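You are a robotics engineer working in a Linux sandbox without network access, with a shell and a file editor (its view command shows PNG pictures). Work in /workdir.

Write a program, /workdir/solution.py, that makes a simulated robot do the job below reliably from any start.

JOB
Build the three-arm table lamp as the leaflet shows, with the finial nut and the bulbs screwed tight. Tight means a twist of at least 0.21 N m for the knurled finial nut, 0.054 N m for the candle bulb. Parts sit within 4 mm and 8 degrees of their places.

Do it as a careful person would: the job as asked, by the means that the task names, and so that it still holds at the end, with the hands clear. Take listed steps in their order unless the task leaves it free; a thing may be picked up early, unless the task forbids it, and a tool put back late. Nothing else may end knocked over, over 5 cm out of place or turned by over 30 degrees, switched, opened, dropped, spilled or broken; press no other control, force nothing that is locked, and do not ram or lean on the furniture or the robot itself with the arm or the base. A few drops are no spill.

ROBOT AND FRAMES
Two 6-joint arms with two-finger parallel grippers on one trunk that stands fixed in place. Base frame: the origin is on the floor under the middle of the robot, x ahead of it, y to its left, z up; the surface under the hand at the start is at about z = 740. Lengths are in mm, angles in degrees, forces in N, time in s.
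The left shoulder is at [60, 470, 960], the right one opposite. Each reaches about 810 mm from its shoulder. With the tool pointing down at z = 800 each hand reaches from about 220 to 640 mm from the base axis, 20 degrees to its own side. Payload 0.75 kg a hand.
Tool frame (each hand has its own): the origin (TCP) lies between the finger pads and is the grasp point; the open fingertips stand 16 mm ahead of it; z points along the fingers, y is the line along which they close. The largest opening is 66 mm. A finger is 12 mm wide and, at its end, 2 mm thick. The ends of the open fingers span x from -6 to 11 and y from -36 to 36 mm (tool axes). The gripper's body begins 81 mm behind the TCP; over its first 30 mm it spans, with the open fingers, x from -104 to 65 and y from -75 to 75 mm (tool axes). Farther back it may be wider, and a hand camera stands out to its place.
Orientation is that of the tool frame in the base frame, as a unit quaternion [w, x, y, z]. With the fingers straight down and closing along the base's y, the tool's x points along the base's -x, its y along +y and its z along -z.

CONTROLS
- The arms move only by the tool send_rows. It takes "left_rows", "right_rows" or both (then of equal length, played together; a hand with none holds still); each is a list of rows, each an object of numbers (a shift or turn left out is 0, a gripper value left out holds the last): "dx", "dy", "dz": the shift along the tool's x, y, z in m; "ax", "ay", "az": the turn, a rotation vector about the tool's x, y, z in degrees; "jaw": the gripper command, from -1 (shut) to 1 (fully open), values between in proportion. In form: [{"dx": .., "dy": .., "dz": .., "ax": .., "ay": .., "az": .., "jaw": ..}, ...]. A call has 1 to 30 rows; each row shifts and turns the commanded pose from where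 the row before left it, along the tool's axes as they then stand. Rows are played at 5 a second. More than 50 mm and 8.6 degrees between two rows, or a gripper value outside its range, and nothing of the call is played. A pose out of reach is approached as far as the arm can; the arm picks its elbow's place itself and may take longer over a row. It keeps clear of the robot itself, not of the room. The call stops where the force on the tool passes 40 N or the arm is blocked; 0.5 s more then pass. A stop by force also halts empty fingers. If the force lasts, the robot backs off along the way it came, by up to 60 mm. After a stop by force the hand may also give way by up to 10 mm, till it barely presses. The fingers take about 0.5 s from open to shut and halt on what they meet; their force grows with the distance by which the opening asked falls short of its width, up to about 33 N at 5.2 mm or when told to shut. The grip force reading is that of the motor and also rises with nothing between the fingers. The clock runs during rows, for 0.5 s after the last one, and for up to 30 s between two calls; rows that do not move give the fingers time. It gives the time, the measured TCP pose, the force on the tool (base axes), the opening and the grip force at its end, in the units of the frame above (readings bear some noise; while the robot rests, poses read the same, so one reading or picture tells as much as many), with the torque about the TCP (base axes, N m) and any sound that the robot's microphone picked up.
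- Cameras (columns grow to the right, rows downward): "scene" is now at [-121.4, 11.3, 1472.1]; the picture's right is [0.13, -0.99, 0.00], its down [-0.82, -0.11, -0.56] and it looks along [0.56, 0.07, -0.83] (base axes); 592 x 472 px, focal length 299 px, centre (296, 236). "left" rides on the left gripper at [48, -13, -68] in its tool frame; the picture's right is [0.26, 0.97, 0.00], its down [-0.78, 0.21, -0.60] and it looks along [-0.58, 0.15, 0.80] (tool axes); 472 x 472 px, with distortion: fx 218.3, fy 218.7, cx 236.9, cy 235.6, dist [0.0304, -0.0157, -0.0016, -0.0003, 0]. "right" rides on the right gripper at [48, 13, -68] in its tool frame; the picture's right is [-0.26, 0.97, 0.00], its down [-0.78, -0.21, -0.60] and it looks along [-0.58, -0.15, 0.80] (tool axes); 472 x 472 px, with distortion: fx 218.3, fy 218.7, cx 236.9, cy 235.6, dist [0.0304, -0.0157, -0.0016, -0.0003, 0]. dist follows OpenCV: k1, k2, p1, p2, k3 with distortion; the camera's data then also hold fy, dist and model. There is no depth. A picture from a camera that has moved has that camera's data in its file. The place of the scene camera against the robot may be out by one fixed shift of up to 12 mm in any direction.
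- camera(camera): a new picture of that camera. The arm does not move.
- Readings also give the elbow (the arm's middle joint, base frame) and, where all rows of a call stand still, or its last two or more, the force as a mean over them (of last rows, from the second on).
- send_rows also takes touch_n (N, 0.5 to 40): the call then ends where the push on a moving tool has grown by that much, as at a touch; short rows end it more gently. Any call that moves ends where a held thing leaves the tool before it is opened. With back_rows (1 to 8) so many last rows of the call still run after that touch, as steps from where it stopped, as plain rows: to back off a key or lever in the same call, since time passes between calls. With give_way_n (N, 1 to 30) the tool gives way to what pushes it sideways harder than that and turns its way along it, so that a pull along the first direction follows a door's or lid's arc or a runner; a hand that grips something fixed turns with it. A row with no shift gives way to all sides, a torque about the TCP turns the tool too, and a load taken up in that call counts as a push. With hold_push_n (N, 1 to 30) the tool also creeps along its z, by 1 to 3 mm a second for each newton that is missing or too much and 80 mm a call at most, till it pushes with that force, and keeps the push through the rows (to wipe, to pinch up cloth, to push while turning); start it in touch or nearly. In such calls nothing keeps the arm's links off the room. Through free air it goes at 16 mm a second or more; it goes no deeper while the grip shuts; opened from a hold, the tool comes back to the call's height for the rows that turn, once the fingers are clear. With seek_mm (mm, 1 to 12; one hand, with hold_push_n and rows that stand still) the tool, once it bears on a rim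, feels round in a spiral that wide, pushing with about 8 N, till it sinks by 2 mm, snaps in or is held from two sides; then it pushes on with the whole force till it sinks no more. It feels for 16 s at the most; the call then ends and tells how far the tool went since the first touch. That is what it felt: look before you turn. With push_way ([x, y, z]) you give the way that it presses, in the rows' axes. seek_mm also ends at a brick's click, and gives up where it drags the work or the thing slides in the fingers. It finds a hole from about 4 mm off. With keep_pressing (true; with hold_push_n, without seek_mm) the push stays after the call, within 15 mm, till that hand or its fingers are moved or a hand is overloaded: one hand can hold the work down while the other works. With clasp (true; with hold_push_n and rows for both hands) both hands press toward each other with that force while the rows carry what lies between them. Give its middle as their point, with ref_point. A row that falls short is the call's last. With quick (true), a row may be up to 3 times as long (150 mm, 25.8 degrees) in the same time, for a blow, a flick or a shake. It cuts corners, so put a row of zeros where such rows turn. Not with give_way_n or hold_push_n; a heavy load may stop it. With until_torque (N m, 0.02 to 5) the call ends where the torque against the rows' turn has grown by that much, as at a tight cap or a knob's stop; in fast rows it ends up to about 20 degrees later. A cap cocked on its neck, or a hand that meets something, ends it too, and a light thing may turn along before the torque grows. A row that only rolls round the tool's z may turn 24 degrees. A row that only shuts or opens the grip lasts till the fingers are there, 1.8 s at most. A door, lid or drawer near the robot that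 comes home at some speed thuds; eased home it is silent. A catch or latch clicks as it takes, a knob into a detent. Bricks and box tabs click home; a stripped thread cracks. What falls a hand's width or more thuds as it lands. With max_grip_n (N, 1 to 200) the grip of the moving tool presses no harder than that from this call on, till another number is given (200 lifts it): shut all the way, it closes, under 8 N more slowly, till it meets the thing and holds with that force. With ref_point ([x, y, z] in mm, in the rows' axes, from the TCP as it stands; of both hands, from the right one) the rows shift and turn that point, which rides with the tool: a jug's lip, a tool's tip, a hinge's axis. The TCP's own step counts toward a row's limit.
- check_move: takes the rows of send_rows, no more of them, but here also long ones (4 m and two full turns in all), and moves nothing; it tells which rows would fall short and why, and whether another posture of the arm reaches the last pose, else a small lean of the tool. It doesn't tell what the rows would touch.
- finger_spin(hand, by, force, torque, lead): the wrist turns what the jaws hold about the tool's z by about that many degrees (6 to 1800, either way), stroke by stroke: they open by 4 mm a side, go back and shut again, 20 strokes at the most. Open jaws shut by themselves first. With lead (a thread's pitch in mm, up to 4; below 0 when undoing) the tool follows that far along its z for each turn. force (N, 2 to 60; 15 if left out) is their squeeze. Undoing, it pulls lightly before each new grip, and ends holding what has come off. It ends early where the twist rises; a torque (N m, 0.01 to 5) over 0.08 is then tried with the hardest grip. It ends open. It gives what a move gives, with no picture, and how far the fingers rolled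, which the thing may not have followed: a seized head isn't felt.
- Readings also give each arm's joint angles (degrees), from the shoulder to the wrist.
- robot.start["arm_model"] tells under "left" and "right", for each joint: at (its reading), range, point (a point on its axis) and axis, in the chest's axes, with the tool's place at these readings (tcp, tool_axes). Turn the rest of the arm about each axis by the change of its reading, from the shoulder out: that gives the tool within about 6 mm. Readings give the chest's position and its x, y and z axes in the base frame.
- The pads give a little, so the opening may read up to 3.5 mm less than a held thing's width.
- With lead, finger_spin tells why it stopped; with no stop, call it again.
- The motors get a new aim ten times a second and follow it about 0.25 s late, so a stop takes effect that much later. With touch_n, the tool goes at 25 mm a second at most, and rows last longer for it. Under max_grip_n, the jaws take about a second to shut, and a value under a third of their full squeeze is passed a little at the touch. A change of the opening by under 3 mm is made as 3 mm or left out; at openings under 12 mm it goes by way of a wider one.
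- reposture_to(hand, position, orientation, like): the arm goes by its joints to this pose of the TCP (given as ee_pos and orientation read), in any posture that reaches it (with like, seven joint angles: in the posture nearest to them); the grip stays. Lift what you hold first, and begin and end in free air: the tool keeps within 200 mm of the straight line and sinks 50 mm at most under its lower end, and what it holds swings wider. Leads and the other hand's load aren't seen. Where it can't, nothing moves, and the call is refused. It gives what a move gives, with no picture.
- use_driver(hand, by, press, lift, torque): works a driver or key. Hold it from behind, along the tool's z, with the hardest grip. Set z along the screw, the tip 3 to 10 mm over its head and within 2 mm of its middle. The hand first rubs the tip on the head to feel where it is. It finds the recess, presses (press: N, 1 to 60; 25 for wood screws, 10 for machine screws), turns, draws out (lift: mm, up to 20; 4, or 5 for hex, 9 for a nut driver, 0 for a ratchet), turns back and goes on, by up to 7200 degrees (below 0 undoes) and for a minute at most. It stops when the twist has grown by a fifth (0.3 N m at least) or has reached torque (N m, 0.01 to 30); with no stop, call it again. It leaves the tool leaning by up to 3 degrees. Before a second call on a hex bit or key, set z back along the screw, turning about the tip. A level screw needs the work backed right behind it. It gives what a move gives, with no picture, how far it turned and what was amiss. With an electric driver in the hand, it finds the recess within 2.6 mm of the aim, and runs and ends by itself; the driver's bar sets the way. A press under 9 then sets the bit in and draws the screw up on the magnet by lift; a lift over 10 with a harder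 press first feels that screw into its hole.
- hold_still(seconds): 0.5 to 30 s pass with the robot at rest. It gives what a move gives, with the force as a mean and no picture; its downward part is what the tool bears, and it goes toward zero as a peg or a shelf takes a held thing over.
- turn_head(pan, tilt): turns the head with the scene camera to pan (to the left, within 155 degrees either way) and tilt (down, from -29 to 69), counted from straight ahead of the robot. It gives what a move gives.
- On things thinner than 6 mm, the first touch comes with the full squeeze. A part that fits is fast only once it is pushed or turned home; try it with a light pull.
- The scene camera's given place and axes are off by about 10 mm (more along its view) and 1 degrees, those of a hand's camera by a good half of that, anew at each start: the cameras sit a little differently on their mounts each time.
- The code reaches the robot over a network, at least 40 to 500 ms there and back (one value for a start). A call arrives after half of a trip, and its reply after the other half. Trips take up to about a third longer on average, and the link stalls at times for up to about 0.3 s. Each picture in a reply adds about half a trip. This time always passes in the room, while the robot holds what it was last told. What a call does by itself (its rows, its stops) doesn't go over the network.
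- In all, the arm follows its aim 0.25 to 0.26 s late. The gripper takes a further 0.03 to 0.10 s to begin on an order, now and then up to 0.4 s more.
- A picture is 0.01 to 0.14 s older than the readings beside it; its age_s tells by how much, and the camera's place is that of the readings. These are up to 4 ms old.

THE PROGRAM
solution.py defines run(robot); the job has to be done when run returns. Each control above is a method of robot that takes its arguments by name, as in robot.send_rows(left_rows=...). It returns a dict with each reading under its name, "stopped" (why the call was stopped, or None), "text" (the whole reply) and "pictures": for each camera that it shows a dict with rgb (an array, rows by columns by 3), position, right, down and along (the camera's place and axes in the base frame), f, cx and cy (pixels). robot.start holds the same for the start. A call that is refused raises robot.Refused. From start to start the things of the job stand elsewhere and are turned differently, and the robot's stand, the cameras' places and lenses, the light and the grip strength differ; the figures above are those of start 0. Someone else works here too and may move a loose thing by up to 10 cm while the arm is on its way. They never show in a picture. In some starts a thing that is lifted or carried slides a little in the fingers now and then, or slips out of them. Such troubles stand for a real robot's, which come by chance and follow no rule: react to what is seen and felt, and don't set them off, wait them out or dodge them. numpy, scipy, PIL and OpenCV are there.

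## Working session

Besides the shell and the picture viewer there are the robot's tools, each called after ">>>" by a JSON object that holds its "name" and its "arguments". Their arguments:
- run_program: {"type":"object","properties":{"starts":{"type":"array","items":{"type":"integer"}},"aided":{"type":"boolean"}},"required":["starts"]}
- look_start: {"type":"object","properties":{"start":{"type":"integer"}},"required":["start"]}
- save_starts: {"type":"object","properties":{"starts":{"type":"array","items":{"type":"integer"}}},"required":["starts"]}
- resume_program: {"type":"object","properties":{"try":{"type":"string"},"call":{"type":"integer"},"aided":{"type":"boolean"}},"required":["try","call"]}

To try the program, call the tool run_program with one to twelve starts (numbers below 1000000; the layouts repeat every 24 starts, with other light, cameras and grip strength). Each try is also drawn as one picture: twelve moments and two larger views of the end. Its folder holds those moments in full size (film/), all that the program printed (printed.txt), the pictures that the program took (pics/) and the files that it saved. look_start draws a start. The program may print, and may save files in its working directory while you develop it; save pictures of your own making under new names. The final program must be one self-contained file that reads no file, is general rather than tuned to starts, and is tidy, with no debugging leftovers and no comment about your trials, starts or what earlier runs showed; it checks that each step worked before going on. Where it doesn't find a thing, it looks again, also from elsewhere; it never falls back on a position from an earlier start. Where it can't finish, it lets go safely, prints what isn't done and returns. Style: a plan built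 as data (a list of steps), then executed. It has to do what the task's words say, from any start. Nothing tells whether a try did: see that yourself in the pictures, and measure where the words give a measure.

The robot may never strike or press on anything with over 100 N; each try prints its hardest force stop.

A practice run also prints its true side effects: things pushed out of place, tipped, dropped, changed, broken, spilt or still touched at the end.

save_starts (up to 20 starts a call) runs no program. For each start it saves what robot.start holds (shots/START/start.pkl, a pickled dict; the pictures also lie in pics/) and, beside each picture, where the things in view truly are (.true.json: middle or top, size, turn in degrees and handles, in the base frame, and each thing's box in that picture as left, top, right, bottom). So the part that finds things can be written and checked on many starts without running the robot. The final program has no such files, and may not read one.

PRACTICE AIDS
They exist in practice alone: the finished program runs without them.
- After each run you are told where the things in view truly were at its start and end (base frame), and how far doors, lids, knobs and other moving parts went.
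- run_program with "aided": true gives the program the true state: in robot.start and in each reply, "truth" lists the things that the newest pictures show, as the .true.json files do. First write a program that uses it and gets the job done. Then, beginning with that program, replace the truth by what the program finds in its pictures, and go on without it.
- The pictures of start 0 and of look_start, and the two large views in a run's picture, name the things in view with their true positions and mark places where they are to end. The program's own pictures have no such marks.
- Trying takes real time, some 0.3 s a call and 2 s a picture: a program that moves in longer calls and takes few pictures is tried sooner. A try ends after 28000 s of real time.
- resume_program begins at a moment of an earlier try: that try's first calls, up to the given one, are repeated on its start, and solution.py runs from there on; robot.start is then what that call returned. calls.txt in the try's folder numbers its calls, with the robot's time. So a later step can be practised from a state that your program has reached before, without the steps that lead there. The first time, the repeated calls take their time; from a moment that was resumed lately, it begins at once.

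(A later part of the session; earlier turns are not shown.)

```bash
cd /workdir/dev; cat src/25_shapes* src/30_view*
```

```text
# ------------------------------------------------------------------ shapes of the parts

NOTHING, BRASS, BLUE, PINK, WHITE, BLACK, STEEL, WOOD, FELT, CLOTH, STUFFS = range(11)
MAT_TOP, TABLE_TOP = 749.0, 740.0
WORK_SPACE = (190, -600), (810, 660)


class Lathe:
    """A turned body about z.  Its outline is a list of (radius, height), from the bottom round the outside."""

    def __init__(self, stuff, outline, at=(0, 0, 0)):
        self.stuff, self.outline, self.at = stuff, np.array(outline, float), np.array(at, float)
        self.low = self.outline[:, 1].min() - 1
        corners = np.round((self.outline - [0, self.low]) * 4 * 16 - 8).astype(np.int32)
        self.section = np.zeros(tuple(corners.max(0)[::-1] // 16 + 4), np.uint8)
        cv2.fillPoly(self.section, [corners], 1, shift=4)
        self.filled = np.maximum.accumulate(self.section[:, ::-1], 1)[:, ::-1]
        self.runs = np.roll(self.outline, -1, 0) - self.outline
        self.sharp = angle_between(self.runs, np.roll(self.runs, 1, 0)) > 40

    def cell(self, points):
        points = points - self.at
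        return (np.clip((points[..., Z] - self.low) * 4, 0, self.section.shape[0] - 1).astype(int),
                np.minimum(np.hypot(points[..., X], points[..., Y]) * 4, self.section.shape[1] - 1).astype(int))

    def holds(self, points):
        return self.section[self.cell(points)] > 0

    def wraps(self, points):
        return self.filled[self.cell(points)] > 0

    def along_outline(self, spacing):
        """Radius, height and the outline's direction at evenly spaced places."""
        reach = np.r_[0, np.cumsum(length(self.runs))]
        at = np.arange(spacing / 2, reach[-1], spacing)
        run = np.searchsorted(reach, at) - 1
        way = unit(self.runs)[run]
        return *(self.outline[run] + way * (at - reach[run])[:, None]).T, way

    def ring(self, radius, height, angle):
        return np.stack(np.broadcast_arrays(radius * np.cos(angle), radius * np.sin(angle), height), -1) + self.at

    def edges(self, eye, spacing):
        """Points on the lines that may show from this eye, and the lines' directions."""
        eye = eye - self.at
        radius, height, way = self.along_outline(spacing)
        with np.errstate(all="ignore"):
            grazing = (radius + way[:, 0] * (eye[Z] - height) / way[:, 1]) / np.hypot(eye[X], eye[Y])
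        rim = (np.abs(grazing) < 1) & (radius > 0.5)
        lines = []
        for side in (-1, 1):
            angle = math.atan2(eye[Y], eye[X]) + side * np.arccos(grazing[rim])
            lines.append((self.ring(radius[rim], height[rim], angle), self.ring(*way[rim].T, angle) - self.at))
        for k in np.flatnonzero(self.outline[:, 0] > 0):
            radius, height = self.outline[k]
            angle = np.linspace(0, 2 * np.pi, max(10, int(2 * np.pi * radius / spacing)), endpoint=False)
            if not self.sharp[k]:
                outward = eye[X] * np.cos(angle) + eye[Y] * np.sin(angle) - radius
                before, after = (outward * run[1] - (eye[Z] - height) * run[0] for run in self.runs[[k - 1, k]])
                angle = angle[before * after < 0]
            lines.append((self.ring(radius, height, angle), self.ring(1, 0, angle + np.pi / 2) - self.at))
        return lines

    def skin(self, spacing):
        radius, height, _ = self.along_outline(spacing)
        return np.vstack([self.ring(r, h, np.linspace(0, 2 * np.pi, int(2 * np.pi * r / spacing) + 1, endpoint=False))
                          for r, h in [*zip(radius, height), *self.outline[self.sharp]]])


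class Block:
    """A box between two corners; of NOTHING, it is a hole in what was listed before it."""

    def __init__(self, stuff, low, high, turn=0.0):
        self.stuff, self.box, self.turn = stuff, np.array([low, high], float), spin(Z, turn)[:3, :3]

    def holds(self, points):
        points = points @ self.turn
        return ((points >= self.box[0]) & (points <= self.box[1])).all(-1)

    wraps = holds

    def edges(self, eye, spacing):
        lines = []
        for axis, one, other in itertools.product(range(3), (0, 1), (0, 1)):
            count = max(3, int((self.box[1, axis] - self.box[0, axis]) / spacing))
            points = np.linspace(*self.box, 2 * count + 1)[1::2]
            points[:, axis - 1], points[:, axis - 2] = self.box[one, axis - 1], self.box[other, axis - 2]
            lines.append((points @ self.turn.T, np.tile(self.turn[:, axis], (count, 1))))
        return lines

    def skin(self, spacing):
        spans = [np.linspace(low, high, int((high - low) / spacing) + 2) for low, high in self.box.T]
        points = np.stack(np.meshgrid(*spans), -1).reshape(-1, 3)
        return points[((points == self.box[0]) | (points == self.box[1])).any(1)] @ self.turn.T


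class Tube:
    """A round bar that is bent in the plane of x and z, along a list of (x, z)."""

    def __init__(self, stuff, radius, bends):
        self.stuff, self.radius, self.bends = stuff, radius, np.insert(np.array(bends, float), Y, 0, 1)
        self.core = self.middle(2.0)[0]

    def middle(self, spacing):
        runs = np.diff(self.bends, axis=0)
        reach = np.r_[0, np.cumsum(length(runs))]
        at = np.arange(spacing / 2, reach[-1], spacing)
        run = np.searchsorted(reach, at) - 1
        return self.bends[run] + unit(runs)[run] * (at - reach[run])[:, None], unit(runs)[run]

    def holds(self, points):
        held = np.abs(points[..., Y]) < self.radius
        near = points[held]
        squares = np.sum(near ** 2, 1)[:, None] - 2 * near @ self.core.T + np.sum(self.core ** 2, 1)
        held[held] = (squares < self.radius ** 2).any(1)
        return held

    wraps = holds

    def edges(self, eye, spacing):
        points, way = self.middle(spacing)
        across = unit(np.cross(way, eye - points)) * self.radius
        return [(points + across, way), (points - across, way)]

    def skin(self, spacing):
        points, way = self.middle(spacing)
        ways = [np.cross(way, [0, 1, 0]), np.array([0, 1.0, 0])]
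        return np.vstack([points + self.radius * (ways[0] * math.cos(a) + ways[1] * math.sin(a))
                          for a in np.arange(8) * np.pi / 4])


class Shape:
    """A part's shape, made of bodies."""

    def __init__(self, *bodies):
        self.bodies = bodies
        self.skin = np.vstack([body.skin(2.5) for body in bodies if body.stuff])
        self.box = np.array([self.skin.min(0) - 0.05, self.skin.max(0) + 0.05])
        self.middle, self.reach = self.box.mean(0), length(self.box[1] - self.box[0]) / 2
        self.stuff = max(bodies, key=lambda body: len(body.skin(4))).stuff

    def stuff_at(self, points):
        stuff = np.zeros(points.shape[:-1], np.uint8)
        for body in self.bodies:
            stuff[body.holds(points)] = body.stuff
        return stuff

    def wraps(self, points):
        """Whether the points lie in the shape or in one of its hollows."""
        return np.any([body.wraps(points) for body in self.bodies if body.stuff], 0)

    def meets(self, eye, targets):
        """What the lines from the eye through the targets meet first, and at what distance."""
        ways = unit(targets - eye)
        with np.errstate(all="ignore"):
            walls = (self.box[:, None] - eye) / ways
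        first, last = np.maximum(walls.min(0).max(1), 0), walls.max(0).min(1)
        stuff, distance = np.zeros(len(ways), np.uint8), np.full(len(ways), np.inf)
        crossing = np.flatnonzero(first < last)
        if len(crossing):
            steps = np.linspace(first[crossing], last[crossing], min(90, int((last - first).max() / 0.9) + 2), axis=1)
            met = self.stuff_at(eye + ways[crossing, None] * steps[..., None])
            hit = (np.arange(len(crossing)), (met > 0).argmax(1))
            stuff[crossing], distance[crossing] = met[hit], np.where(met[hit] > 0, steps[hit], np.inf)
        return stuff, distance

    def edges(self, eye, spacing):
        """The lines that show from this eye: points, the way across each line, and the stuff on either side."""
        points, ways = map(np.vstack, zip(*[line for body in self.bodies for line in body.edges(eye, spacing)]))
        sight = unit(points - eye)
        across = np.cross(sight, ways)
        plain = length(across) > 0.2
        points, across = points[plain], unit(across[plain])
        stuff, distance = self.meets(eye, np.vstack([points - 0.7 * across, points + 0.7 * across]))
        stuff, behind = stuff.reshape(2, -1).T, distance.reshape(2, -1).T - length(points - eye)[:, None]
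        shown = (behind.max(1) > -1.5) & (behind.min(1) < 4) & ((behind.min(1) > -4) | (behind.max(1) > 4))
        return points[shown], across[shown], stuff[shown]


def bored(bore, *outline):
    """An outline closed through a bore of this radius."""
    return [(bore, outline[0][1]), *outline, (bore, outline[-1][1])]


SHAPES = {
    "foot": Shape(Lathe(WHITE, bored(0, (66, 0), (66.1, 16.7), (62, 19), (36, 20))),
                  Lathe(BRASS, bored(0, (36, 20), (34, 24.8), (20.9, 30), (18, 36))),
                  Lathe(STEEL, bored(0, (3.8, 36), (3.8, 159.4), (1.5, 160)))),
    "stem": Shape(Lathe(BRASS, bored(4.2, (16, 0), (17.3, 2.7), (13.9, 6.4), (18.3, 9), (20.2, 13.4), (20.7, 18.8),
                                     (18.3, 24.9), (12.3, 31.1), (14, 33.9), (13.1, 36)))),
    "bead": Shape(Lathe(BLUE, bored(4.2, (10, 0), (13, 1), (16.8, 4.6), (19.3, 9.6), (20.3, 15), (19.3, 20.4),
                                    (16.8, 25.4), (13, 29), (10, 30)))),
    "hub": Shape(Lathe(BRASS, bored(4.1, (20.5, 0), (27.7, 5.3), (27.8, 25.2), (25.7, 26))),
                 *[Block(NOTHING, (13.9, -4.1, 4), (22.1, 4.1, 26), turn) for turn in (0, 120, 240)]),
    "arm": Shape(Block(BRASS, (-3.85, -3.85, -19.3), (3.85, 3.85, 0)), Block(BRASS, (-5, -5.5, 0), (11.4, 5.5, 7)),
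                 Block(BRASS, (-2.5, -2.5, -20.8), (2.5, 2.5, -19.3)),
                 Tube(BRASS, 3.3, [(11.4, 3.4), (21.2, 3.2), (29.5, -4.5), (35.6, -17.2), (45, -27.2), (61.3, -29.3),
                                   (75, -22.8), (81.4, -10), (82, -2.8)]),
                 Lathe(BRASS, bored(0, (4, -2.9), (15.7, 7.2), (15.7, 10)), (82, 0, 0)),
                 Lathe(BLACK, [(0, 10), (10.2, 10), (10.1, 44.2), (7.1, 44.2), (7.1, 31), (0, 31)], (82, 0, 0))),
    "cover": Shape(Lathe(BRASS, bored(4.2, (23.5, 0), (23.5, 7.8), (18.4, 12.2), (10, 13.6), (5, 14)))),
    "nut": Shape(Lathe(BRASS, bored(0, (14.1, 0), (14.1, 11.5), (6.8, 14.5), (9.4, 20.3), (1.5, 32.5)))),
    "pan": Shape(Lathe(BRASS, [(11, 0), (25.6, 0), (29.1, 1.5), (29.1, 11.4), (25.8, 11.4), (25.8, 3.3), (11, 3.3)])),
    "sleeve": Shape(Lathe(WHITE, bored(11, (14.5, 0), (14.5, 28)))),
    "bulb": Shape(Lathe(STEEL, bored(0, (3, 0), (5.8, 3.2), (6, 14.4))),
                  Lathe(WHITE, bored(0, (9.2, 14.4), (15.8, 28.3), (16.9, 36.3), (16, 45.5), (11.7, 57.4), (5.9, 66.8),
                                     (1.8, 70.4)))),
    "shade": Shape(Lathe(PINK, [(19.3, 0), (21.3, 0), (25.8, 11.9), (27.4, 28), (26.5, 52.2), (29, 67.4), (26.6, 67.4),
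                                (24.1, 52.2), (24.9, 28), (23.2, 11.9)])),
    "rack": Shape(Block(WOOD, (-11, -11, 0), (11, 11, 45)), Block(WOOD, (53, -9, 0), (69, 9, 14)),
                  Lathe(WOOD, bored(6.2, (16, 0), (16, 16)), (170.3, 10.2, 0))),
}

# How many of each there are, and the tilts at which they can come to rest.
COUNTS = dict(foot=1, stem=1, bead=1, hub=1, arm=3, cover=1, nut=1, pan=3, sleeve=3, bulb=3, shade=3)
RESTS = dict(foot=[0], stem=[0, 70, 115, 180], bead=[0, 90], hub=[0, 90, 180], arm=[0], cover=[0, 180], nut=[0, 115],
             pan=[0, 180], sleeve=[0, 90], bulb=[0, 72, 100], shade=[0, 88, 180])
RACK_TOP = 796.0


@dataclass(eq=False)
class Part:
    kind: str
    seat: np.ndarray        # its pose on its host
    host: object = None     # the part it is mounted on, the hand that holds it, or None if it lies loose
    support: float = 0.0    # how well the pictures bore it out when it was found
    lost: bool = False
    tight: bool = False

    @property
    def shape(self):
        return SHAPES[self.kind]

    @property
    def pose(self):
        return self.seat if self.host is None else self.host.pose @ self.seat

    @property
    def middle(self):
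        return carried(self.pose, self.shape.middle)

    @property
    def skin(self):
        return carried(self.pose, self.shape.skin)

    @property
    def seat_skin(self):
        return carried(self.seat, self.shape.skin[::7])

    def put(self, pose, host):
        self.seat, self.host = pose if host is None else inverse(host.pose) @ pose, host

    def move(self, motion):
        self.put(motion @ self.pose, self.host)

    def overlaps(self, other):
        """Whether the two could not both be there."""
        if length(self.middle - other.middle) > self.shape.reach + other.shape.reach:
            return False
        return any(np.mean(b.shape.wraps(carried(inverse(b.pose), a.skin[::5]))) > 0.15
                   for a, b in ((self, other), (other, self)))

# ------------------------------------------------------------------ pictures

class View:
    """A picture from a hand's camera, with the arm's readings at that moment."""

    def __init__(self, arm, picture, joints, opening):
        self.arm, self.joints, self.opening = arm, joints, opening
        self.rgb = np.ascontiguousarray(picture["rgb"], np.uint8)
        self.focal = np.array([picture["f"], picture.get("fy", picture["f"])], float)
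        self.centre = np.array([picture["cx"], picture["cy"]], float) - 0.5
        self.distortion = np.array(picture.get("dist", np.zeros(5)), float)
        self.size = np.array(self.rgb.shape[1::-1])
        self.place()

    def place(self):
        self.tool = self.arm.tool(self.joints)
        self.camera = self.arm.camera(self.joints, self.arm.errors)
        self.eye, self.fingers = self.camera[:3, 3], None

    def pixels(self, points):
        """Where points of the room lie in the picture; far outside if they are behind the camera."""
        local = (points - self.eye) @ self.camera[:3, :3]
        x, y = np.moveaxis(local[..., :2] / np.maximum(local[..., 2:], 1e-3), -1, 0)
        k1, k2, p1, p2, _ = self.distortion
        r2 = np.minimum(x * x + y * y, 2.5)
        scale = 1 + k1 * r2 + k2 * r2 * r2
        bent = np.stack([x * scale + 2 * p1 * x * y + p2 * (r2 + 2 * x * x),
                         y * scale + 2 * p2 * x * y + p1 * (r2 + 2 * y * y)], -1)
        return np.where((local[..., 2:] > 5) & (r2[..., None] < 2.5), bent * self.focal + self.centre, -1e3)

    def slopes(self, pixels):
        """The lines of sight through pixels, as x and y per unit of depth in the camera's frame."""
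        matrix = np.array([[self.focal[0], 0, self.centre[0]], [0, self.focal[1], self.centre[1]], [0, 0, 1]])
        return cv2.undistortPoints(np.asarray(pixels, float).reshape(-1, 1, 2), matrix, self.distortion)[:, 0]

    def rays(self, pixels):
        slopes = self.slopes(pixels)
        return unit(np.c_[slopes, np.ones(len(slopes))] @ self.camera[:3, :3].T)

    def hand_distance(self):
        """For every fourth pixel, how far away the hand's own fingers are; infinite where they don't show."""
        if self.fingers is None:
            grid = np.stack(np.meshgrid(*[np.arange(0, size + 3, 4) for size in self.size]), -1)
            rays = self.rays(grid) @ self.tool[:3, :3]
            eye, nearest = carried(inverse(self.tool), self.eye), np.full(len(rays), np.inf)
            for side, (normals, offsets) in itertools.product((1, -1), FINGER_WALLS):
                mirror = np.array([1, side, 1])
                room = offsets + 0.9 - normals @ (eye * mirror - [0, self.opening / 2, 0])
                speed = (rays * mirror) @ normals.T + 1e-12
                first, last = np.where(speed < 0, room / speed, 0).max(1), np.where(speed > 0, room / speed, 1e3).min(1)
                nearest = np.where(first < last, np.minimum(nearest, first), nearest)
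            self.fingers = cv2.erode(nearest.reshape(grid.shape[:2]).astype(np.float32), np.ones((2, 2)), anchor=(0, 0))
        return self.fingers

    def shows(self, pixels, distance=np.inf):
        """Whether something at these pixels, so far away, is in the picture and not behind a finger."""
        inside = ((pixels > 2) & (pixels < self.size - 3)).all(-1)
        cell = np.where(inside[..., None], pixels // 4, 0).astype(int)
        return inside & (self.hand_distance()[cell[..., 1], cell[..., 0]] >= distance)

    def colours(self, pixels):
        """Red, green and blue at a table of pixels."""
        return cv2.remap(self.rgb, pixels.astype(np.float32), None, cv2.INTER_LINEAR) * self.arm.balance


def ramp(value, zero, one):
    return np.clip((value - zero) / (one - zero), 0, 1)


def stuff_map(rgb):
    """For each colour in a table, how well it fits each kind of stuff."""
    hue, saturation, value = np.moveaxis(cv2.cvtColor(rgb / np.float32(255), cv2.COLOR_RGB2HSV), -1, 0)
    red = (hue + 180) % 360 - 180
    yellow = ramp(hue, 28, 36) * ramp(hue, 80, 66)
    fits = np.zeros((STUFFS,) + hue.shape, np.float32)
    fits[FELT] = ramp(hue, 75, 95) * ramp(hue, 170, 158) * ramp(saturation, 0.07, 0.13)
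    fits[BRASS] = yellow * np.maximum(ramp(saturation + (hue - 42) * 0.022, 0.56, 0.7), ramp(value, 0.85, 0.95))
    fits[BRASS] = np.maximum(fits[BRASS], 0.8 * ramp(value, 0.82, 0.92) * ramp(hue, 150, 100))
    fits[BLUE] = ramp(hue, 186, 194) * ramp(hue, 240, 225) * ramp(saturation, 0.15, 0.3)
    fits[PINK] = ramp(red, -50, -35) * ramp(red, 22, 12) * ramp(saturation, 0.08, 0.16) * ramp(value, 0.08, 0.15)
    fits[CLOTH] = ramp(hue, 158, 168) * ramp(hue, 315, 300) * ramp(saturation, 0.15, 0.28)
    fits[WHITE] = ramp(saturation, 0.42, 0.3) * ramp(value, 0.15, 0.28) * np.prod(1 - fits[[FELT, PINK, CLOTH]], 0)
    fits[BLACK] = ramp(value, 0.33, 0.2) * ramp(saturation * value, 0.07, 0.04)
    fits[STEEL] = ramp(saturation, 0.45, 0.3) * (1 - 0.7 * fits[FELT])
    fits[WOOD] = ramp(hue, 20, 26) * ramp(hue, 48, 42) * ramp(saturation, 0.25, 0.35) * ramp(saturation, 0.85, 0.72)
    return fits
```

```bash
cd /workdir/dev; cat src/40_fit* src/50_hand*
```

```text
# ------------------------------------------------------------------ measuring parts in pictures

@dataclass
class Lines:
    """Points on the lines of some parts that should show in one view."""
    view: View
    points: np.ndarray
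    normals: np.ndarray     # across the lines, in the picture
    stuff: np.ndarray       # before and beyond each line


def hidden(eye, points, shape, pose):
    """Which of the points a shape hides from the eye."""
    ways, to_middle = points - eye, carried(pose, shape.middle) - eye
    behind = length(np.cross(unit(ways), to_middle)) < shape.reach
    if behind.any():
        back = inverse(pose)
        behind[behind] = shape.meets(carried(back, eye), carried(back, points[behind]))[1] < length(ways[behind]) - 1
    return behind


def sight(view, placed, others):
    """The lines that a view should show of the placed shapes, which the others may hide."""
    found = []
    for shape, pose in placed:
        eye = carried(inverse(pose), view.eye)
        points, across, stuff = shape.edges(eye, max(2.5 * length(eye - shape.middle) / view.focal[0], 2.5))
        found.append((carried(pose, points), across @ pose[:3, :3].T, stuff, np.full(len(points), len(found))))
    points, across, stuff, owner = map(np.concatenate, zip(*found))
    pixels = view.pixels(points)
    along = unit(view.pixels(points + 0.5 * np.cross(across, unit(points - view.eye))) - pixels)
    normals = along[:, ::-1] * [1, -1]
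    normals *= np.sign(np.sum(normals * (view.pixels(points + 0.5 * across) - pixels), 1))[:, None]
    shown = view.shows(pixels, length(points - view.eye))
    for k, (shape, pose) in enumerate([*placed, *others]):
        at_risk = shown & (owner != k)
        shown[at_risk] = ~hidden(view.eye, points[at_risk], shape, pose)
    return Lines(view, points[shown], normals[shown], stuff[shown])


def find_edges(lines, pixels, reach):
    """Searches across each line: the offsets of the edges met, in pixels, and how well each fits the line."""
    offsets = np.arange(-reach - 2.0, reach + 2.1, 0.5)
    across = pixels[:, None] + offsets[:, None] * lines.normals[:, None]
    along = lines.normals[:, None, ::-1] * [1, -1]
    strips = [lines.view.colours(across + side * along) for side in (-1, 0, 1)]
    middle = sum(strips) / 3
    rise = length(middle[:, 5:-3] - middle[:, 3:-5])
    sideways = length(strips[2] - strips[0])[:, 4:-4] / 2
    before, at, after = rise[:, :-2], rise[:, 1:-1], rise[:, 2:]
    peak = (at > before) & (at >= after)
    places = offsets[5:-5] + 0.25 * np.where(peak, (after - before) / np.maximum(2 * at - before - after, 1e-6), 0)
    worth = peak * ramp(at, 2, 9) * ramp(sideways[:, 1:-1] / (at + 1e-6), 0.9, 0.45) * (0.75 + 0.25 * ramp(at, 9, 40))
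    fits = stuff_map(middle)
    for side, (own, far) in enumerate([(slice(2, -8), slice(8, -2)), (slice(8, -2), slice(2, -8))]):
        stuff, outline = lines.stuff[:, side], (lines.stuff[:, 1 - side] == NOTHING)[:, None]
        match = fits[stuff, np.arange(len(pixels))]
        worth *= np.where(stuff[:, None] == NOTHING, 1, np.where(
            outline, (0.3 + 0.7 * match[:, own]) * (1 - 0.5 * match[:, far]), 0.7 + 0.3 * match[:, own]))
    return places, worth


@dataclass
class Fit:
    step: np.ndarray        # from where the parts were thought to be to where they are seen, along the given axes
    motion: np.ndarray      # the same in the room
    support: float          # the share of their lines that were met by fitting edges
    count: int              # how many points on their lines were in sight


SWELL, SHAKE = 0.45, 0.3     # how far outlines may seem swollen, in pixels, and earlier pictures be out of place, in mm


CROWD = 60


def fit(parts, views, axes, spread, others=(), reaches=(5, 2.5, 1.2), leap=np.zeros(6)):
    """Moves parts as one till their lines lie on edges in the pictures, the last picture above all.

    They may be off by `spread` along and about the `axes`, after a first leap.
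    `reaches` tells how far, in pixels, each round searches.
    """
    spread = np.r_[np.maximum(spread, 1e-3), SWELL, [SHAKE] * (3 * len(views) - 3), [1e-3] * 3]
    prior = np.r_[leap, np.zeros(len(spread) - 6)]
    unknown, back, nudges = prior.copy(), inverse(axes), 0.05 * np.vstack([np.zeros(6), np.eye(6)])
    others, sighted = [(part.shape, part.pose) for part in others], None
    for reach in reaches:
        motion = axes @ from_step(unknown[:6]) @ back
        if sighted is None or length(to_step(back @ inverse(sighted) @ motion @ axes)) > 2.5:
            sighted, placed = motion, [(part.shape, motion @ part.pose) for part in parts]
            seen = [(7 + 3 * k, sight(view, placed, others)) for k, view in enumerate(views)]
        found = []
        for k, lines in seen:
            if len(lines.points) > 3:
                nudged = axes @ shift(unknown[k:k + 3]) @ from_step(unknown[:6] + nudges) @ back
                pixels = lines.view.pixels(carried(nudged @ inverse(sighted), lines.points))
                slopes = np.zeros((len(lines.points), len(spread)))
                slopes[:, :6] = np.sum((pixels[1:] - pixels[0]) * lines.normals, -1).T / 0.05
                slopes[:, 6], slopes[:, k:k + 3] = (lines.stuff == NOTHING) @ [-1, 1], slopes[:, :3]
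                edges = find_edges(lines, pixels[0] + unknown[6] * slopes[:, 6:7] * lines.normals, reach + 1.5)
                found.append((slopes, *edges, np.full((len(slopes), 1), min(1, math.sqrt(CROWD / len(slopes))))))
        if not found:
            return Fit(np.zeros(6), np.eye(4), 0.0, 0)
        slopes, places, worth, share = map(np.vstack, zip(*found))
        change = np.zeros(len(spread))
        for width in np.geomspace(reach, max(0.45, reach / 3.5), 6):
            miss = places - (slopes @ change)[:, None]
            pull = worth * np.exp(-0.5 * (miss / width) ** 2)
            pull *= share / (pull.sum(1, keepdims=True) + 0.25) / (2 * width) ** 2
            information = slopes.T @ (slopes * pull.sum(1, keepdims=True)) + np.diag(spread ** -2.0)
            change += np.linalg.solve(information, slopes.T @ (pull * miss).sum(1) - (unknown + change - prior) / spread ** 2)
        unknown += change
    met = (worth * np.exp(-0.5 * ((places - (slopes @ change)[:, None]) / 0.8) ** 2)).max(1)
    support = np.average(met, weights=np.where(slopes[:, 6], 1, 0.4)) * ramp(len(met), 10, 40)
    return Fit(unknown[:6], axes @ from_step(unknown[:6]) @ back, support, len(met))


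def leaps_along(*spans):
    """Leaps on a grid; each span is one of the six ways to move, and the amounts to try."""
    return [sum(np.eye(6)[way] * amount for (way, _), amount in zip(spans, amounts))
            for amounts in itertools.product(*[amounts for _, amounts in spans])]


def best_fit(parts, views, axes, spread, others, leaps, enough):
    """Fits the parts where they should be, and also after each of the leaps if that isn't borne out well enough."""
    best = fit(parts, views, axes, spread, others, (7, 4, 2, 1.2))
    if best.support < enough and leaps:
        tried = [fit(parts, views[-1:], axes, 1.5 * np.array(spread), others, (9, 4, 2), leap) for leap in leaps]
        other = fit(parts, views, axes, spread, others, (4, 2, 1.2), max(tried, key=lambda found: found.support).step)
        if other.support > best.support + 0.05:
            return other
    return best


# ------------------------------------------------------------------ moving a hand

FULL_OPENING = 66.0


class Hand:
    """Drives one arm.  Its joints stick, so each is aimed a little beyond where it should go."""

    def __init__(self, robot, side):
        self.robot, self.side, self.arm = robot, side, Arm(side)
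        self.way = np.zeros(6)                                   # the way each joint last went
        self.gear_play = np.zeros(6)                             # between the motors and the links
        self.read(robot.start)
        self.aim = self.motors.copy()
        self.sag = np.zeros(6)                                   # what the aim has to make up for besides
        self.view = None                                         # its camera's newest picture
        self.load = None                                         # the part it holds
        self.way_out = None                                      # where it can back off to from a tight place

    def read(self, reply):
        w, *vector = reply[self.side + "_orientation"]
        T = shift(reply[self.side + "_ee_pos"])
        T[:3, :3] = Rotation.from_quat([*vector, w]).as_matrix()
        self.motors = self.arm.backward(T)
        self.opening = reply[self.side + "_gripper_width"]
        self.twist = np.array(reply[self.side + "_torque"]) @ T[:3, Z]

    @property
    def joints(self):
        return self.motors + self.gear_play

    @property
    def drag(self):
        """How far each joint trails its aim.  The shoulder's friction grows with the arm's stretch."""
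        stretch = length((self.arm.links(self.joints)[2][:3, 3] - self.arm.shoulder)[:2])
        return np.array([0.08, 0.0014 * stretch, 0.3, 0.1, 0.12, 0.15])

    @property
    def pose(self):
        return self.arm.tool(self.joints)

    def look(self):
        picture = self.robot.camera(camera=self.side)["pictures"][self.side]
        camera = shift(picture["position"])
        camera[:3, :3] = Rotation.from_matrix(np.array([picture[key] for key in ("right", "down", "along")]).T).as_matrix()
        before = self.gear_play
        self.gear_play = self.arm.backward(camera @ inverse(self.arm.given_mount)) - self.motors
        self.sag += before - self.gear_play
        self.view = View(self.arm, picture, self.joints, self.opening)
        return self.view

    def send(self, aims, opening=None, **options):
        """Plays one row for each set of joint aims, and sets the fingers during the last ones."""
        poses = self.arm.forward(np.vstack([self.aim, aims]))
        steps = to_step(inverse(poses[:-1]) @ poses[1:]) * ([0.001] * 3 + [1] * 3)
        rows = [dict(zip(("dx", "dy", "dz", "ax", "ay", "az"), map(float, step))) for step in steps]
        if opening is not None:
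            rows[max(len(rows) - 4, 0)]["jaw"] = float(min(opening / FULL_OPENING * 2 - 1, 1))
        for first in range(0, len(rows), 30):
            reply = self.robot.send_rows(**{self.side + "_rows": rows[first:first + 30]}, **options)
            self.read(reply)
            if reply["stopped"]:
                self.aim = self.motors.copy()
                raise Trouble(f"the {self.side} hand was stopped: {reply['stopped']}")
            self.aim = aims[first:first + 30][-1].copy()

    def follow(self, path, speed=1.0, free=True, opening=None):
        """Goes along a list of joint angles, gently at both ends.  What it misses in free air, it learns from."""
        if np.isnan(path).any():
            raise Trouble(f"the {self.side} hand can't reach there")
        path = np.vstack([self.joints, path])
        poses = self.arm.forward(path)
        steps = to_step(inverse(poses[:-1]) @ poses[1:])
        cost = np.maximum(length(steps[:, :3]) / 34, length(steps[:, 3:]) / 7) / speed + 1e-6
        reach = np.r_[0, np.cumsum(cost)]
        count = int(reach[-1]) + 4
        pace = np.minimum(1, np.minimum(np.arange(1, count + 1) / 2, np.arange(count, 0, -1) ** 2 / 12))
        marks = np.cumsum(pace) / pace.sum() * reach[-1]
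        rows = np.stack([np.interp(marks, reach, column) for column in path.T], 1)
        here, aims, drag = path[0], [], self.drag
        for row, ahead in zip([path[0], *rows], [rows[2], *rows[1:], rows[-1]]):
            self.way = np.where(np.abs(ahead - here) > 0.015, np.sign(ahead - here), self.way)
            here = np.where((row - here) * self.way > 0, row, here)
            aims.append(here + self.sag + self.way * drag)
        self.send(np.array(aims + aims[-1:]), opening)
        if free:
            self.sag = np.clip(self.aim - self.joints - self.way * self.drag, -2.5, 2.5)

    def trace(self, poses, speed=0.4, free=True):
        self.follow(self.arm.joints_for(poses), speed, free)

    def glide(self, T, speed=0.4, free=True):
        """Goes straight to a pose."""
        step = to_step(inverse(self.pose) @ T)
        count = int(max(length(step[:3]) / 5, length(step[3:]) / 2)) + 1
        self.trace(self.pose @ from_step(np.outer(np.arange(1, count + 1) / count, step)), speed, free)

    def twirl(self, centre, degrees, rise=0.0, speed=0.8, free=False):
        """Turns about the upright line through a point, rising by so much."""
        shares = np.linspace(0, 1, int(abs(degrees) / 4) + 2)[1:]
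        self.trace(shift(0, 0, rise * shares) @ turned_about(centre, degrees * shares) @ self.pose, speed, free)

    def swing(self, corners, opening=None):
        """Goes by the joints through a list of postures."""
        legs = [np.linspace(a, b, 20)[1:] for a, b in zip([self.joints, *corners], corners)]
        self.follow(np.vstack(legs), opening=opening)

    def open(self, opening):
        self.send(np.tile(self.aim, (3, 1)), opening)

    def shut(self, force):
        self.send(np.tile(self.aim, (3, 1)), 0, max_grip_n=force)
```

```bash
cd /workdir/dev; cat src/70_job*
```

```text
# ------------------------------------------------------------------ handling the parts

# Joint angles, the same for either arm: well above the table, and from which the cameras see all of it.
PARKED = np.array([0.0, -22.0, 108.0, 0.0, 94.0, 0.0])
SURVEY = np.array([[17, -5, 119, -35, 51, -132], [25, 27, 69, -32, 95, -71], [36, 8, 98, -29, 85, -69],
                   [16, 43, 36, 23, 114, -50], [-25, -4, 111, 37, 85, -4], [30, 22, 70, 18, 82, -7],
                   [59, -10, 112, -20, 86, 7], [44, 13, 84, -8, 74, 25], [26, 32, 65, 37, 98, 27],
                   [22, 21, 88, 61, 50, 77], [24, 39, 51, 41, 87, 99], [34, 10, 96, 33, 48, 138]], float)
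SEEN, WELL_SEEN = 0.25, 0.4                                              # shares of a part's lines that must show
AIMS = [(0, 0, 0), (0, 0, 0), (1.8, 0, 0), (-0.9, 1.6, 0), (-0.9, -1.6, 0)]   # where to try when a part won't go on


class Worker:
    """Finds, takes and puts down parts, and checks each of these by sight and feel."""

    def __init__(self, robot):
        self.hands = [Hand(robot, side) for side in ("left", "right")]
        self.room = self.planner = self.foot = None
        self.attempt = None     # the tool pose at which a hand last set out to take or leave something

    # Getting about.

    def swing(self, hand, joints, opening=None):
        obstacles, load = self.room.obstacles([hand.load]), hand.load and hand.load.seat_skin
        hand.swing(plan_route(hand.arm, hand.joints, joints, lambda way: obstacles.gap(hand.arm, way, hand.opening, load)),
                   opening)

    def park(self, hand):
        if effort(hand.joints, PARKED) > 40:
            self.swing(hand, PARKED)

    def travel(self, hand, joints, opening=None):
        """Takes a hand to a posture, with the other one out of its way."""
        if np.isnan(joints).any():
            raise Trouble(f"the {hand.side} hand can't reach there")
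        self.park(self.hands[hand is self.hands[0]])
        self.swing(hand, joints, opening)

    def back_out(self, hand, speed=0.4):
        way_out, hand.way_out = hand.way_out, None
        if way_out is not None:
            hand.glide(way_out, speed)

    # Looking.

    def look_from(self, hand, postures):
        views = []
        for joints in postures:
            try:
                self.travel(hand, joints, FULL_OPENING)
            except Trouble:
                continue
            views.append(hand.look())
        return views

    def search(self, part):
        """Looks for a part that isn't where it was: first near there, then all over the table."""
        near = np.array([*part.middle[:2], MAT_TOP])
        hand = self.planner.nearest_hand(near)
        views = self.look_from(hand, self.planner.outlooks(hand, near, 5, 190))
        for patch, enough in (((near - 150, near + 150), WELL_SEEN + 0.05), (WORK_SPACE, 0)):
            if patch is WORK_SPACE:
                views += [view for hand in self.hands for view in self.look_from(hand, SURVEY)]
            known = self.room.besides(self.room.family(part))
            found = Volume(views, self.room.mat, *patch).find([part.kind], known, self.room.fixed, [RESTS])
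            if found and found[0].support > enough:
                part.put(found[0].pose, None)
                part.lost = False
                return
        raise Trouble(f"the {part.kind} isn't to be found")

    def locate(self, part, views):
        """Measures a part that lies on the table."""
        tilt = 0.3 if part.pose[Z, Z] > 0.995 else 5
        spread = [3, 3, 1 if tilt < 1 else 3, tilt, tilt, 3 if part.kind in ("hub", "arm") else 0]
        axes, family = part.pose @ shift(part.shape.middle), self.room.family(part)
        leaps = [np.r_[leap[:3] @ axes[:3, :3], 0, 0, 0] for leap in leaps_along((X, (-9, 0, 9)), (Y, (-9, 0, 9)))]
        found = best_fit(family, views, axes, spread, self.room.besides(family), leaps, WELL_SEEN)
        if found.support < SEEN:
            part.lost = True
            raise Trouble(f"the {part.kind} isn't where it was")
        part.move(found.motion)

    def locate_lamp(self, views, point, host=None, turns=()):
        """Measures the lamp, most exactly at this point, and then the host's play on it."""
        lamp, axes = self.room.family(self.foot), shift(point)
        turning = 1.5 if any(part.kind == "hub" for part in lamp) else 0
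        leaps = [to_step(inverse(axes) @ turned_about(self.foot.middle, turn) @ axes) for turn in turns]
        found = best_fit(lamp, views, axes, [2, 2, 1.5, 0.4, 0.4, turning], self.room.besides(lamp),
                         leaps or leaps_along((X, (-8, 0, 8)), (Y, (-8, 0, 8))), 1 if leaps else WELL_SEEN - 0.1)
        self.foot.move(axes @ from_step(found.step * [1, 1, 1, 0, 0, 1]) @ inverse(axes))
        if host not in (None, self.foot):
            family = self.room.family(host)
            spread = [0.4, 0.4, 0.4, 0.8, 0.8, 2] if host.kind == "hub" else [0.3, 0.3, 0.4, 0, 0.4, 1.5]
            host.move(fit(family, views, host.pose, spread, self.room.besides(family), (3, 1.5, 1.2)).motion)
        return found.support

    def examine(self, hand):
        """Measures how the held part sits in the fingers.  Returns the picture."""
        part, view = hand.load, hand.look()
        if hand.opening < GRIPS[part.kind].width * 0.6:
            raise Trouble(f"the {part.kind} has left the fingers")
        axes = hand.pose @ shift(FINGERTIP - UP * GRIPS[part.kind].depth)
        found = best_fit([part], [view], axes, [1.5, 0.5, 1.5, 1, 3, 1], self.room.besides([part]),
                         leaps_along((X, (-5, 0, 5)), (Z, (-5, 0, 5)), (4, (-12, 0, 12))), WELL_SEEN)
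        if found.support > SEEN:
            part.move(found.motion)
        return view

    # Taking and putting down.

    def close_on(self, part, transfer):
        """Comes up to a part, measuring it on the way, and grips it."""
        hand, grip, views = transfer.hand, GRIPS[part.kind], []
        self.attempt = part.pose @ transfer.grasp
        self.travel(hand, hand.arm.joints_for(backed(self.attempt, 65)), transfer.openings[0])
        hand.way_out = hand.pose
        for distance in (30, 10, 0):
            views.append(hand.look())
            if part in self.room.family(self.foot):
                self.locate_lamp(views[-2:], carried(part.pose, UP * grip.height), part)
            else:
                self.locate(part, views)
            hand.glide(backed(part.pose @ transfer.grasp, distance), free=distance > 0)
        hand.shut(grip.force)
        if not -5 < hand.opening - grip.width < 3.5:
            hand.open(transfer.openings[0])
            raise Trouble(f"the fingers didn't close on the {part.kind}")

    def take(self, part, transfer):
        hand = transfer.hand
        self.close_on(part, transfer)
        part.put(part.pose, hand)
        hand.load, hand.way_out = part, raised(hand.pose, 45)
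        self.back_out(hand, 0.15)
        return self.examine(hand)

    def let_go(self, hand, opening):
        hand.glide(hand.pose, free=False)
        hand.open(opening)
        hand.load, hand.way_out = None, backed(hand.pose, 50)
        self.back_out(hand)

    def set_down(self, hand, goal, opening):
        """Puts the held part on the mat."""
        part = hand.load
        self.travel(hand, hand.arm.joints_for(raised(goal.pose, 32) @ inverse(part.seat)))
        self.examine(hand)
        hand.way_out = hand.pose
        hand.glide(raised(goal.pose, 10) @ inverse(part.seat))
        hand.glide(raised(goal.pose, -3) @ inverse(part.seat), 0.12, free=False)
        self.examine(hand)
        part.put(shift((part.pose - goal.pose)[:3, 3] * [1, 1, 0]) @ goal.pose, None)
        self.let_go(hand, opening)
        self.locate(part, [hand.look()])

    def put_on(self, hand, goal, opening):
        """Lowers the held part onto its seat on the lamp, and turns it there if it is to be turned."""
        part = hand.load

        def at(height, aim=(0, 0, 0)):
            return shift(aim) @ raised(goal.pose, height) @ inverse(part.seat)

        def measure():
            views.append(self.examine(hand))
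            self.locate_lamp(views[:1] + views[1:][-1:], carried(goal.pose, UP * goal.entry), goal.host)
            return (part.pose - goal.pose)[:3, 3]

        views, viewpoint = [], self.planner.viewpoint(hand, hand.view, goal, at(goal.entry + 32))
        self.travel(hand, hand.arm.joints_for(viewpoint))
        measure()
        hand.glide(at(goal.entry + 28))
        for aim in AIMS:
            hand.way_out = at(goal.entry + 24)
            for above in (13, 4):
                hand.glide(at(goal.entry + above, aim))
                measure()
            hand.glide(at(max(goal.entry - 10, -4), aim), 0.1, free=False)
            off = measure()
            if goal.entry > 6 and off[Z] < goal.entry - 4:
                hand.glide(at(-4), 0.12 if goal.entry < 40 else 0.2, free=False)
                off = measure()
            if off[Z] < 2.5 and length(off[:2]) < 3:
                break
            self.back_out(hand, 0.2)
        else:
            raise Trouble(f"the {part.kind} won't go on")
        if goal.turn:
            hand.twirl(goal.pose[:3, 3], goal.turn, -1, 0.4)
        part.put(goal.pose, goal.host)
        self.let_go(hand, opening)
        self.confirm(part, hand.look())

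    def confirm(self, part, view):
        """Checks that a part which has been let go sits on its seat."""
        self.locate_lamp([view], part.middle, part.host)
        found = fit([part], [view], part.pose, [1.5, 1.5, 2, 2, 2, 2 * (part.kind in ("hub", "arm"))], self.room.besides([part]))
        if part.kind in ("hub", "arm"):
            part.move(turned_about(part.pose[:3, 3], found.step[5]))

    def bring(self, part, goal):
        """Takes a part to its goal, by way of the mat if no one grasp serves at both ends."""
        for _ in range(3):
            if part.host not in self.hands:
                self.take(part, self.planner.next_leg(part, goal)[0])
            transfer, leg = self.planner.next_leg(part, goal)
            turned = replace(leg, seat=leg.seat @ spin(Z, transfer.spin))
            self.attempt = turned.pose @ transfer.grasp
            (self.put_on if leg.host else self.set_down)(transfer.hand, turned, transfer.openings[1])
            if leg is goal:
                return
        raise Trouble(f"the {part.kind} doesn't get to its place")

    def shove(self, handles, moved, motions, speed):
        """Grips the lamp by one of the handles, and takes a part of it through a row of motions."""
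        handle, transfer = self.planner.handle(handles, moved, motions)
        hand = transfer.hand
        self.close_on(handle, transfer)
        try:
            hand.trace(motions[1:] @ hand.pose, speed, free=False)
            moved.move(motions[-1])
        finally:
            self.let_go(hand, transfer.openings[1])
        self.locate_lamp([hand.look()], handle.middle, moved)

    def shun_attempt(self):
        if self.attempt is not None:
            self.planner.shunned.append(self.attempt)
        self.attempt = None

    def regroup(self):
        """After trouble: backs out of tight places, and notes what has left the fingers."""
        for hand in self.hands:
            if hand.load and hand.opening < GRIPS[hand.load.kind].width * 0.6:
                hand.load.put(hand.load.pose, None)
                hand.load.lost, hand.load = True, None
            self.back_out(hand, 0.25)
        for part in self.room.parts:
            if part.lost:
                self.search(part)


# ------------------------------------------------------------------ the job

@dataclass
class Thread:
    pitch: float
    home: float             # the part's height on its host when it is tight
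    tips: float             # how high on the part the fingertips hold it
    force: float
    twist: float            # what it is tightened to, in N m
    stiffness: float        # how fast the twist grows at most, in N m per degree


THREADS = dict(nut=Thread(1.25, 150, 3, 200, 0.28, 0.0045), bulb=Thread(2.8, 30.6, 31, 14, 0.1, 0.0014))
STROKE = 280.0


class Job(Worker):
    """The steps of the plan.  Each can be begun anew after trouble, and does only what is left of it."""

    site = None

    def survey(self):
        """Looks all over the table with both hands, calibrates the arms from these pictures and finds the parts."""
        views = []
        for joints, hand in itertools.product(SURVEY, self.hands):
            hand.swing([joints], FULL_OPENING)
            views.append(hand.look())
        arms = [hand.arm for hand in self.hands]
        spots = calibrate(arms, views)
        for arm in arms:
            balance_colours(arm, views)
        mat, leaflet = Mat(views), leaflet_points(views, spots)
        volume = Volume(views, mat, *WORK_SPACE)
        parts = volume.find(list(Counter(COUNTS).elements()), [], leaflet, FINDING)
        standing = [part for part in parts if part.kind not in ("arm", "shade") and part.pose[Z, Z] > 0.99]
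        bottoms = np.array([part.pose[:3, 3] for part in standing])
        level = levelling(bottoms, mat.floor(bottoms), (4, 2, 1))
        for arm in arms:
            arm.level = level @ arm.level
        for part in parts:
            part.move(level)
        missing = Counter(COUNTS) - Counter(part.kind for part in parts)
        if missing["foot"]:
            raise Trouble("the foot isn't to be found")
        racks = [carried(shift(*part.pose[:2, 3], MAT_TOP) @ spin(Z, bearing(part.pose[:3, X])), SHAPES["rack"].skin)
                 for part in parts if part.kind == "arm"]
        fixed = np.vstack([leaflet, volume.cloths(parts), *racks])
        parts += [Part(kind, shift(bottoms.mean(0)), lost=True) for kind in missing.elements()]
        self.room = Room(mat, parts, fixed)
        self.planner = Planner(self.room, self.hands)
        self.foot = self.planner.foot

    def mount(self, kind, count=1):
        """Sees to it that so many parts of this kind sit on the lamp."""
        if len(self.planner.mounted(kind)) < count:
            if kind == "arm" and count > 1 and not any(hand.load for hand in self.hands):
                self.turn_hub(self.planner.turn_for_arm())
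            self.bring(*self.planner.choose(kind)[1:])

    def set_aside(self, needs_moving):
        for part in [hand.load for hand in self.hands if hand.load] + self.planner.loose():
            if part.host or needs_moving(part):
                self.bring(part, self.planner.place_aside(part, self.site))

    def draw_foot(self):
        """Clears a lane, and slides the foot by its rod to where the hands reach over the whole lamp."""
        if self.site is None:
            self.site = self.planner.site()
        self.set_aside(lambda part: part.kind != "arm" and self.planner.blocks(part, self.site, FOOT_RADIUS + 25))
        for _ in range(3):
            way = (self.site - self.foot.pose[:3, 3]) * [1, 1, 0]
            if length(way) > 7:
                self.shove([self.foot], self.foot, shift(np.linspace(0, way, 29)), 0.2)
        self.site = self.foot.pose[:3, 3]

    def make_room(self):
        """Sets aside what would be hard to take once the lamp has its arms."""
        self.set_aside(lambda part: self.planner.in_the_way(part, self.site))

    def turn_hub(self, turn):
        if abs(turn) > 5:
            motions = turned_about(self.foot.pose[:3, 3], np.linspace(0, turn, 29))
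            self.shove(self.planner.mounted("arm"), self.planner.mounted("hub")[0], motions, 0.4)

    def face_arms(self):
        self.turn_hub(self.planner.turn_to_face(self.planner.mounted("hub")[0]))

    def tighten(self, kind):
        """Screws home the part of this kind that was put on last, stroke by stroke."""
        for part in self.room.family(self.foot):
            if part.kind == kind and not part.tight:
                self.screw(part, THREADS[kind])

    def screw(self, part, thread):
        hand, opening = self.planner.nearest_hand(part.middle), GRIPS[part.kind].width + 12
        grasps = spin(Z, np.arange(0, 360, 5)) @ shift(0, 0, thread.tips) @ spin(X, 180) @ shift(-FINGERTIP)
        rolls = hand.arm.joints_for(shift(part.pose[:3, 3]) @ grasps)[:, 5] * hand.arm.signs[5]
        if np.isnan(rolls).all():
            raise Trouble(f"the {part.kind} is out of reach from above")
        grasp, twists = grasps[np.nanargmin(np.abs(rolls + STROKE / 2))], []
        self.travel(hand, hand.arm.joints_for(withdrawn(shift(part.pose[:3, 3]) @ grasp, hand)), FULL_OPENING)
        for _ in range(int((part.seat[Z, 3] - thread.home) / thread.pitch * 360 / STROKE) + 5):
            self.follow_thread(part, thread, hand.look())
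            hand.glide(shift(part.pose[:3, 3]) @ grasp)
            hand.shut(thread.force)
            try:
                turned = self.stroke(hand, part, thread, twists)
            finally:
                hand.open(opening)
                hand.way_out = withdrawn(hand.pose, hand)
            if part.tight:
                hand.open(FULL_OPENING)
                self.back_out(hand)
                self.locate_lamp([hand.look()], part.middle, turns=range(-30, 11, 8))
                return
            hand.twirl(part.pose[:3, 3], turned, free=True)
            hand.way_out = withdrawn(hand.pose, hand)
        raise Trouble(f"the {part.kind} doesn't get tight")

    def follow_thread(self, part, thread, view):
        """Measures how far down its thread the part has come."""
        self.locate_lamp([view], part.middle, part.host)
        found = fit([part], [view], part.pose, [0.3, 0.3, 0.7, 0, 0, 0], self.room.besides([part]), (4, 2, 1.2))
        part.seat = raised(part.seat, max(found.step[Z], thread.home - part.seat[Z, 3]))

    def stroke(self, hand, part, thread, twists):
        """Turns the gripped part clockwise, by less the more it resists.  Returns how far it has turned it."""
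        turned, twist = 0.0, 0.0
        centre = carried(hand.pose, (inverse(hand.pose) @ part.pose)[:3, 3] * [1, 0, 1])
        while turned < STROKE - 8 and not part.tight:
            turn = min(np.clip((thread.twist - twist) / thread.stiffness, 10, 70), STROKE - turned)
            sinking = min(thread.pitch * turn / 360, part.seat[Z, 3] - thread.home)
            hand.twirl(centre, -turn, -sinking)
            part.seat, turned = raised(part.seat, -sinking), turned + turn
            twists.append(-hand.twist)
            twist = twists[-1] - min(np.median(twists), 0.05)
            part.tight = twist > thread.twist - 0.01 and part.seat[Z, 3] < thread.home + 3
        return turned

    def finish(self):
        for hand in self.hands:
            self.park(hand)

    def give_up(self):
        """Puts down what the hands hold, and takes them clear."""
        for hand in self.hands:
            if hand.load:
                self.bring(hand.load, self.planner.place_aside(hand.load, self.foot.pose[:3, 3]))
        self.finish()


PLAN = [("survey",), ("mount", "stem"), ("mount", "bead"), ("draw_foot",), ("make_room",), ("mount", "hub"),
        *[("mount", "arm", count) for count in (1, 2, 3)], ("face_arms",), ("mount", "cover"), ("mount", "nut"), ("tighten", "nut"),
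        *[("mount", kind, count) for kind in ("pan", "sleeve") for count in (1, 2, 3)],
        *[step for count in (1, 2, 3) for step in (("mount", "bulb", count), ("tighten", "bulb"))],
        *[("mount", "shade", count) for count in (1, 2, 3)], ("finish",)]
ATTEMPTS = 6


def carry_out(job, step):
    """Tries a step till it has worked."""
    for _ in range(ATTEMPTS):
        try:
            if job.room:
                job.regroup()
            getattr(job, step[0])(*step[1:])
            return True
        except Trouble as trouble:
            print("At", *step, "-", trouble)
            job.shun_attempt()
    return False


def run(robot):
    job = Job(robot)
    for number, step in enumerate(PLAN):
        if not carry_out(job, step):
            print("Not done:", "; ".join(" ".join(map(str, left)) for left in PLAN[number:]))
            if job.room:
                carry_out(job, ("give_up",))
            return
    print("The lamp is built.")
```

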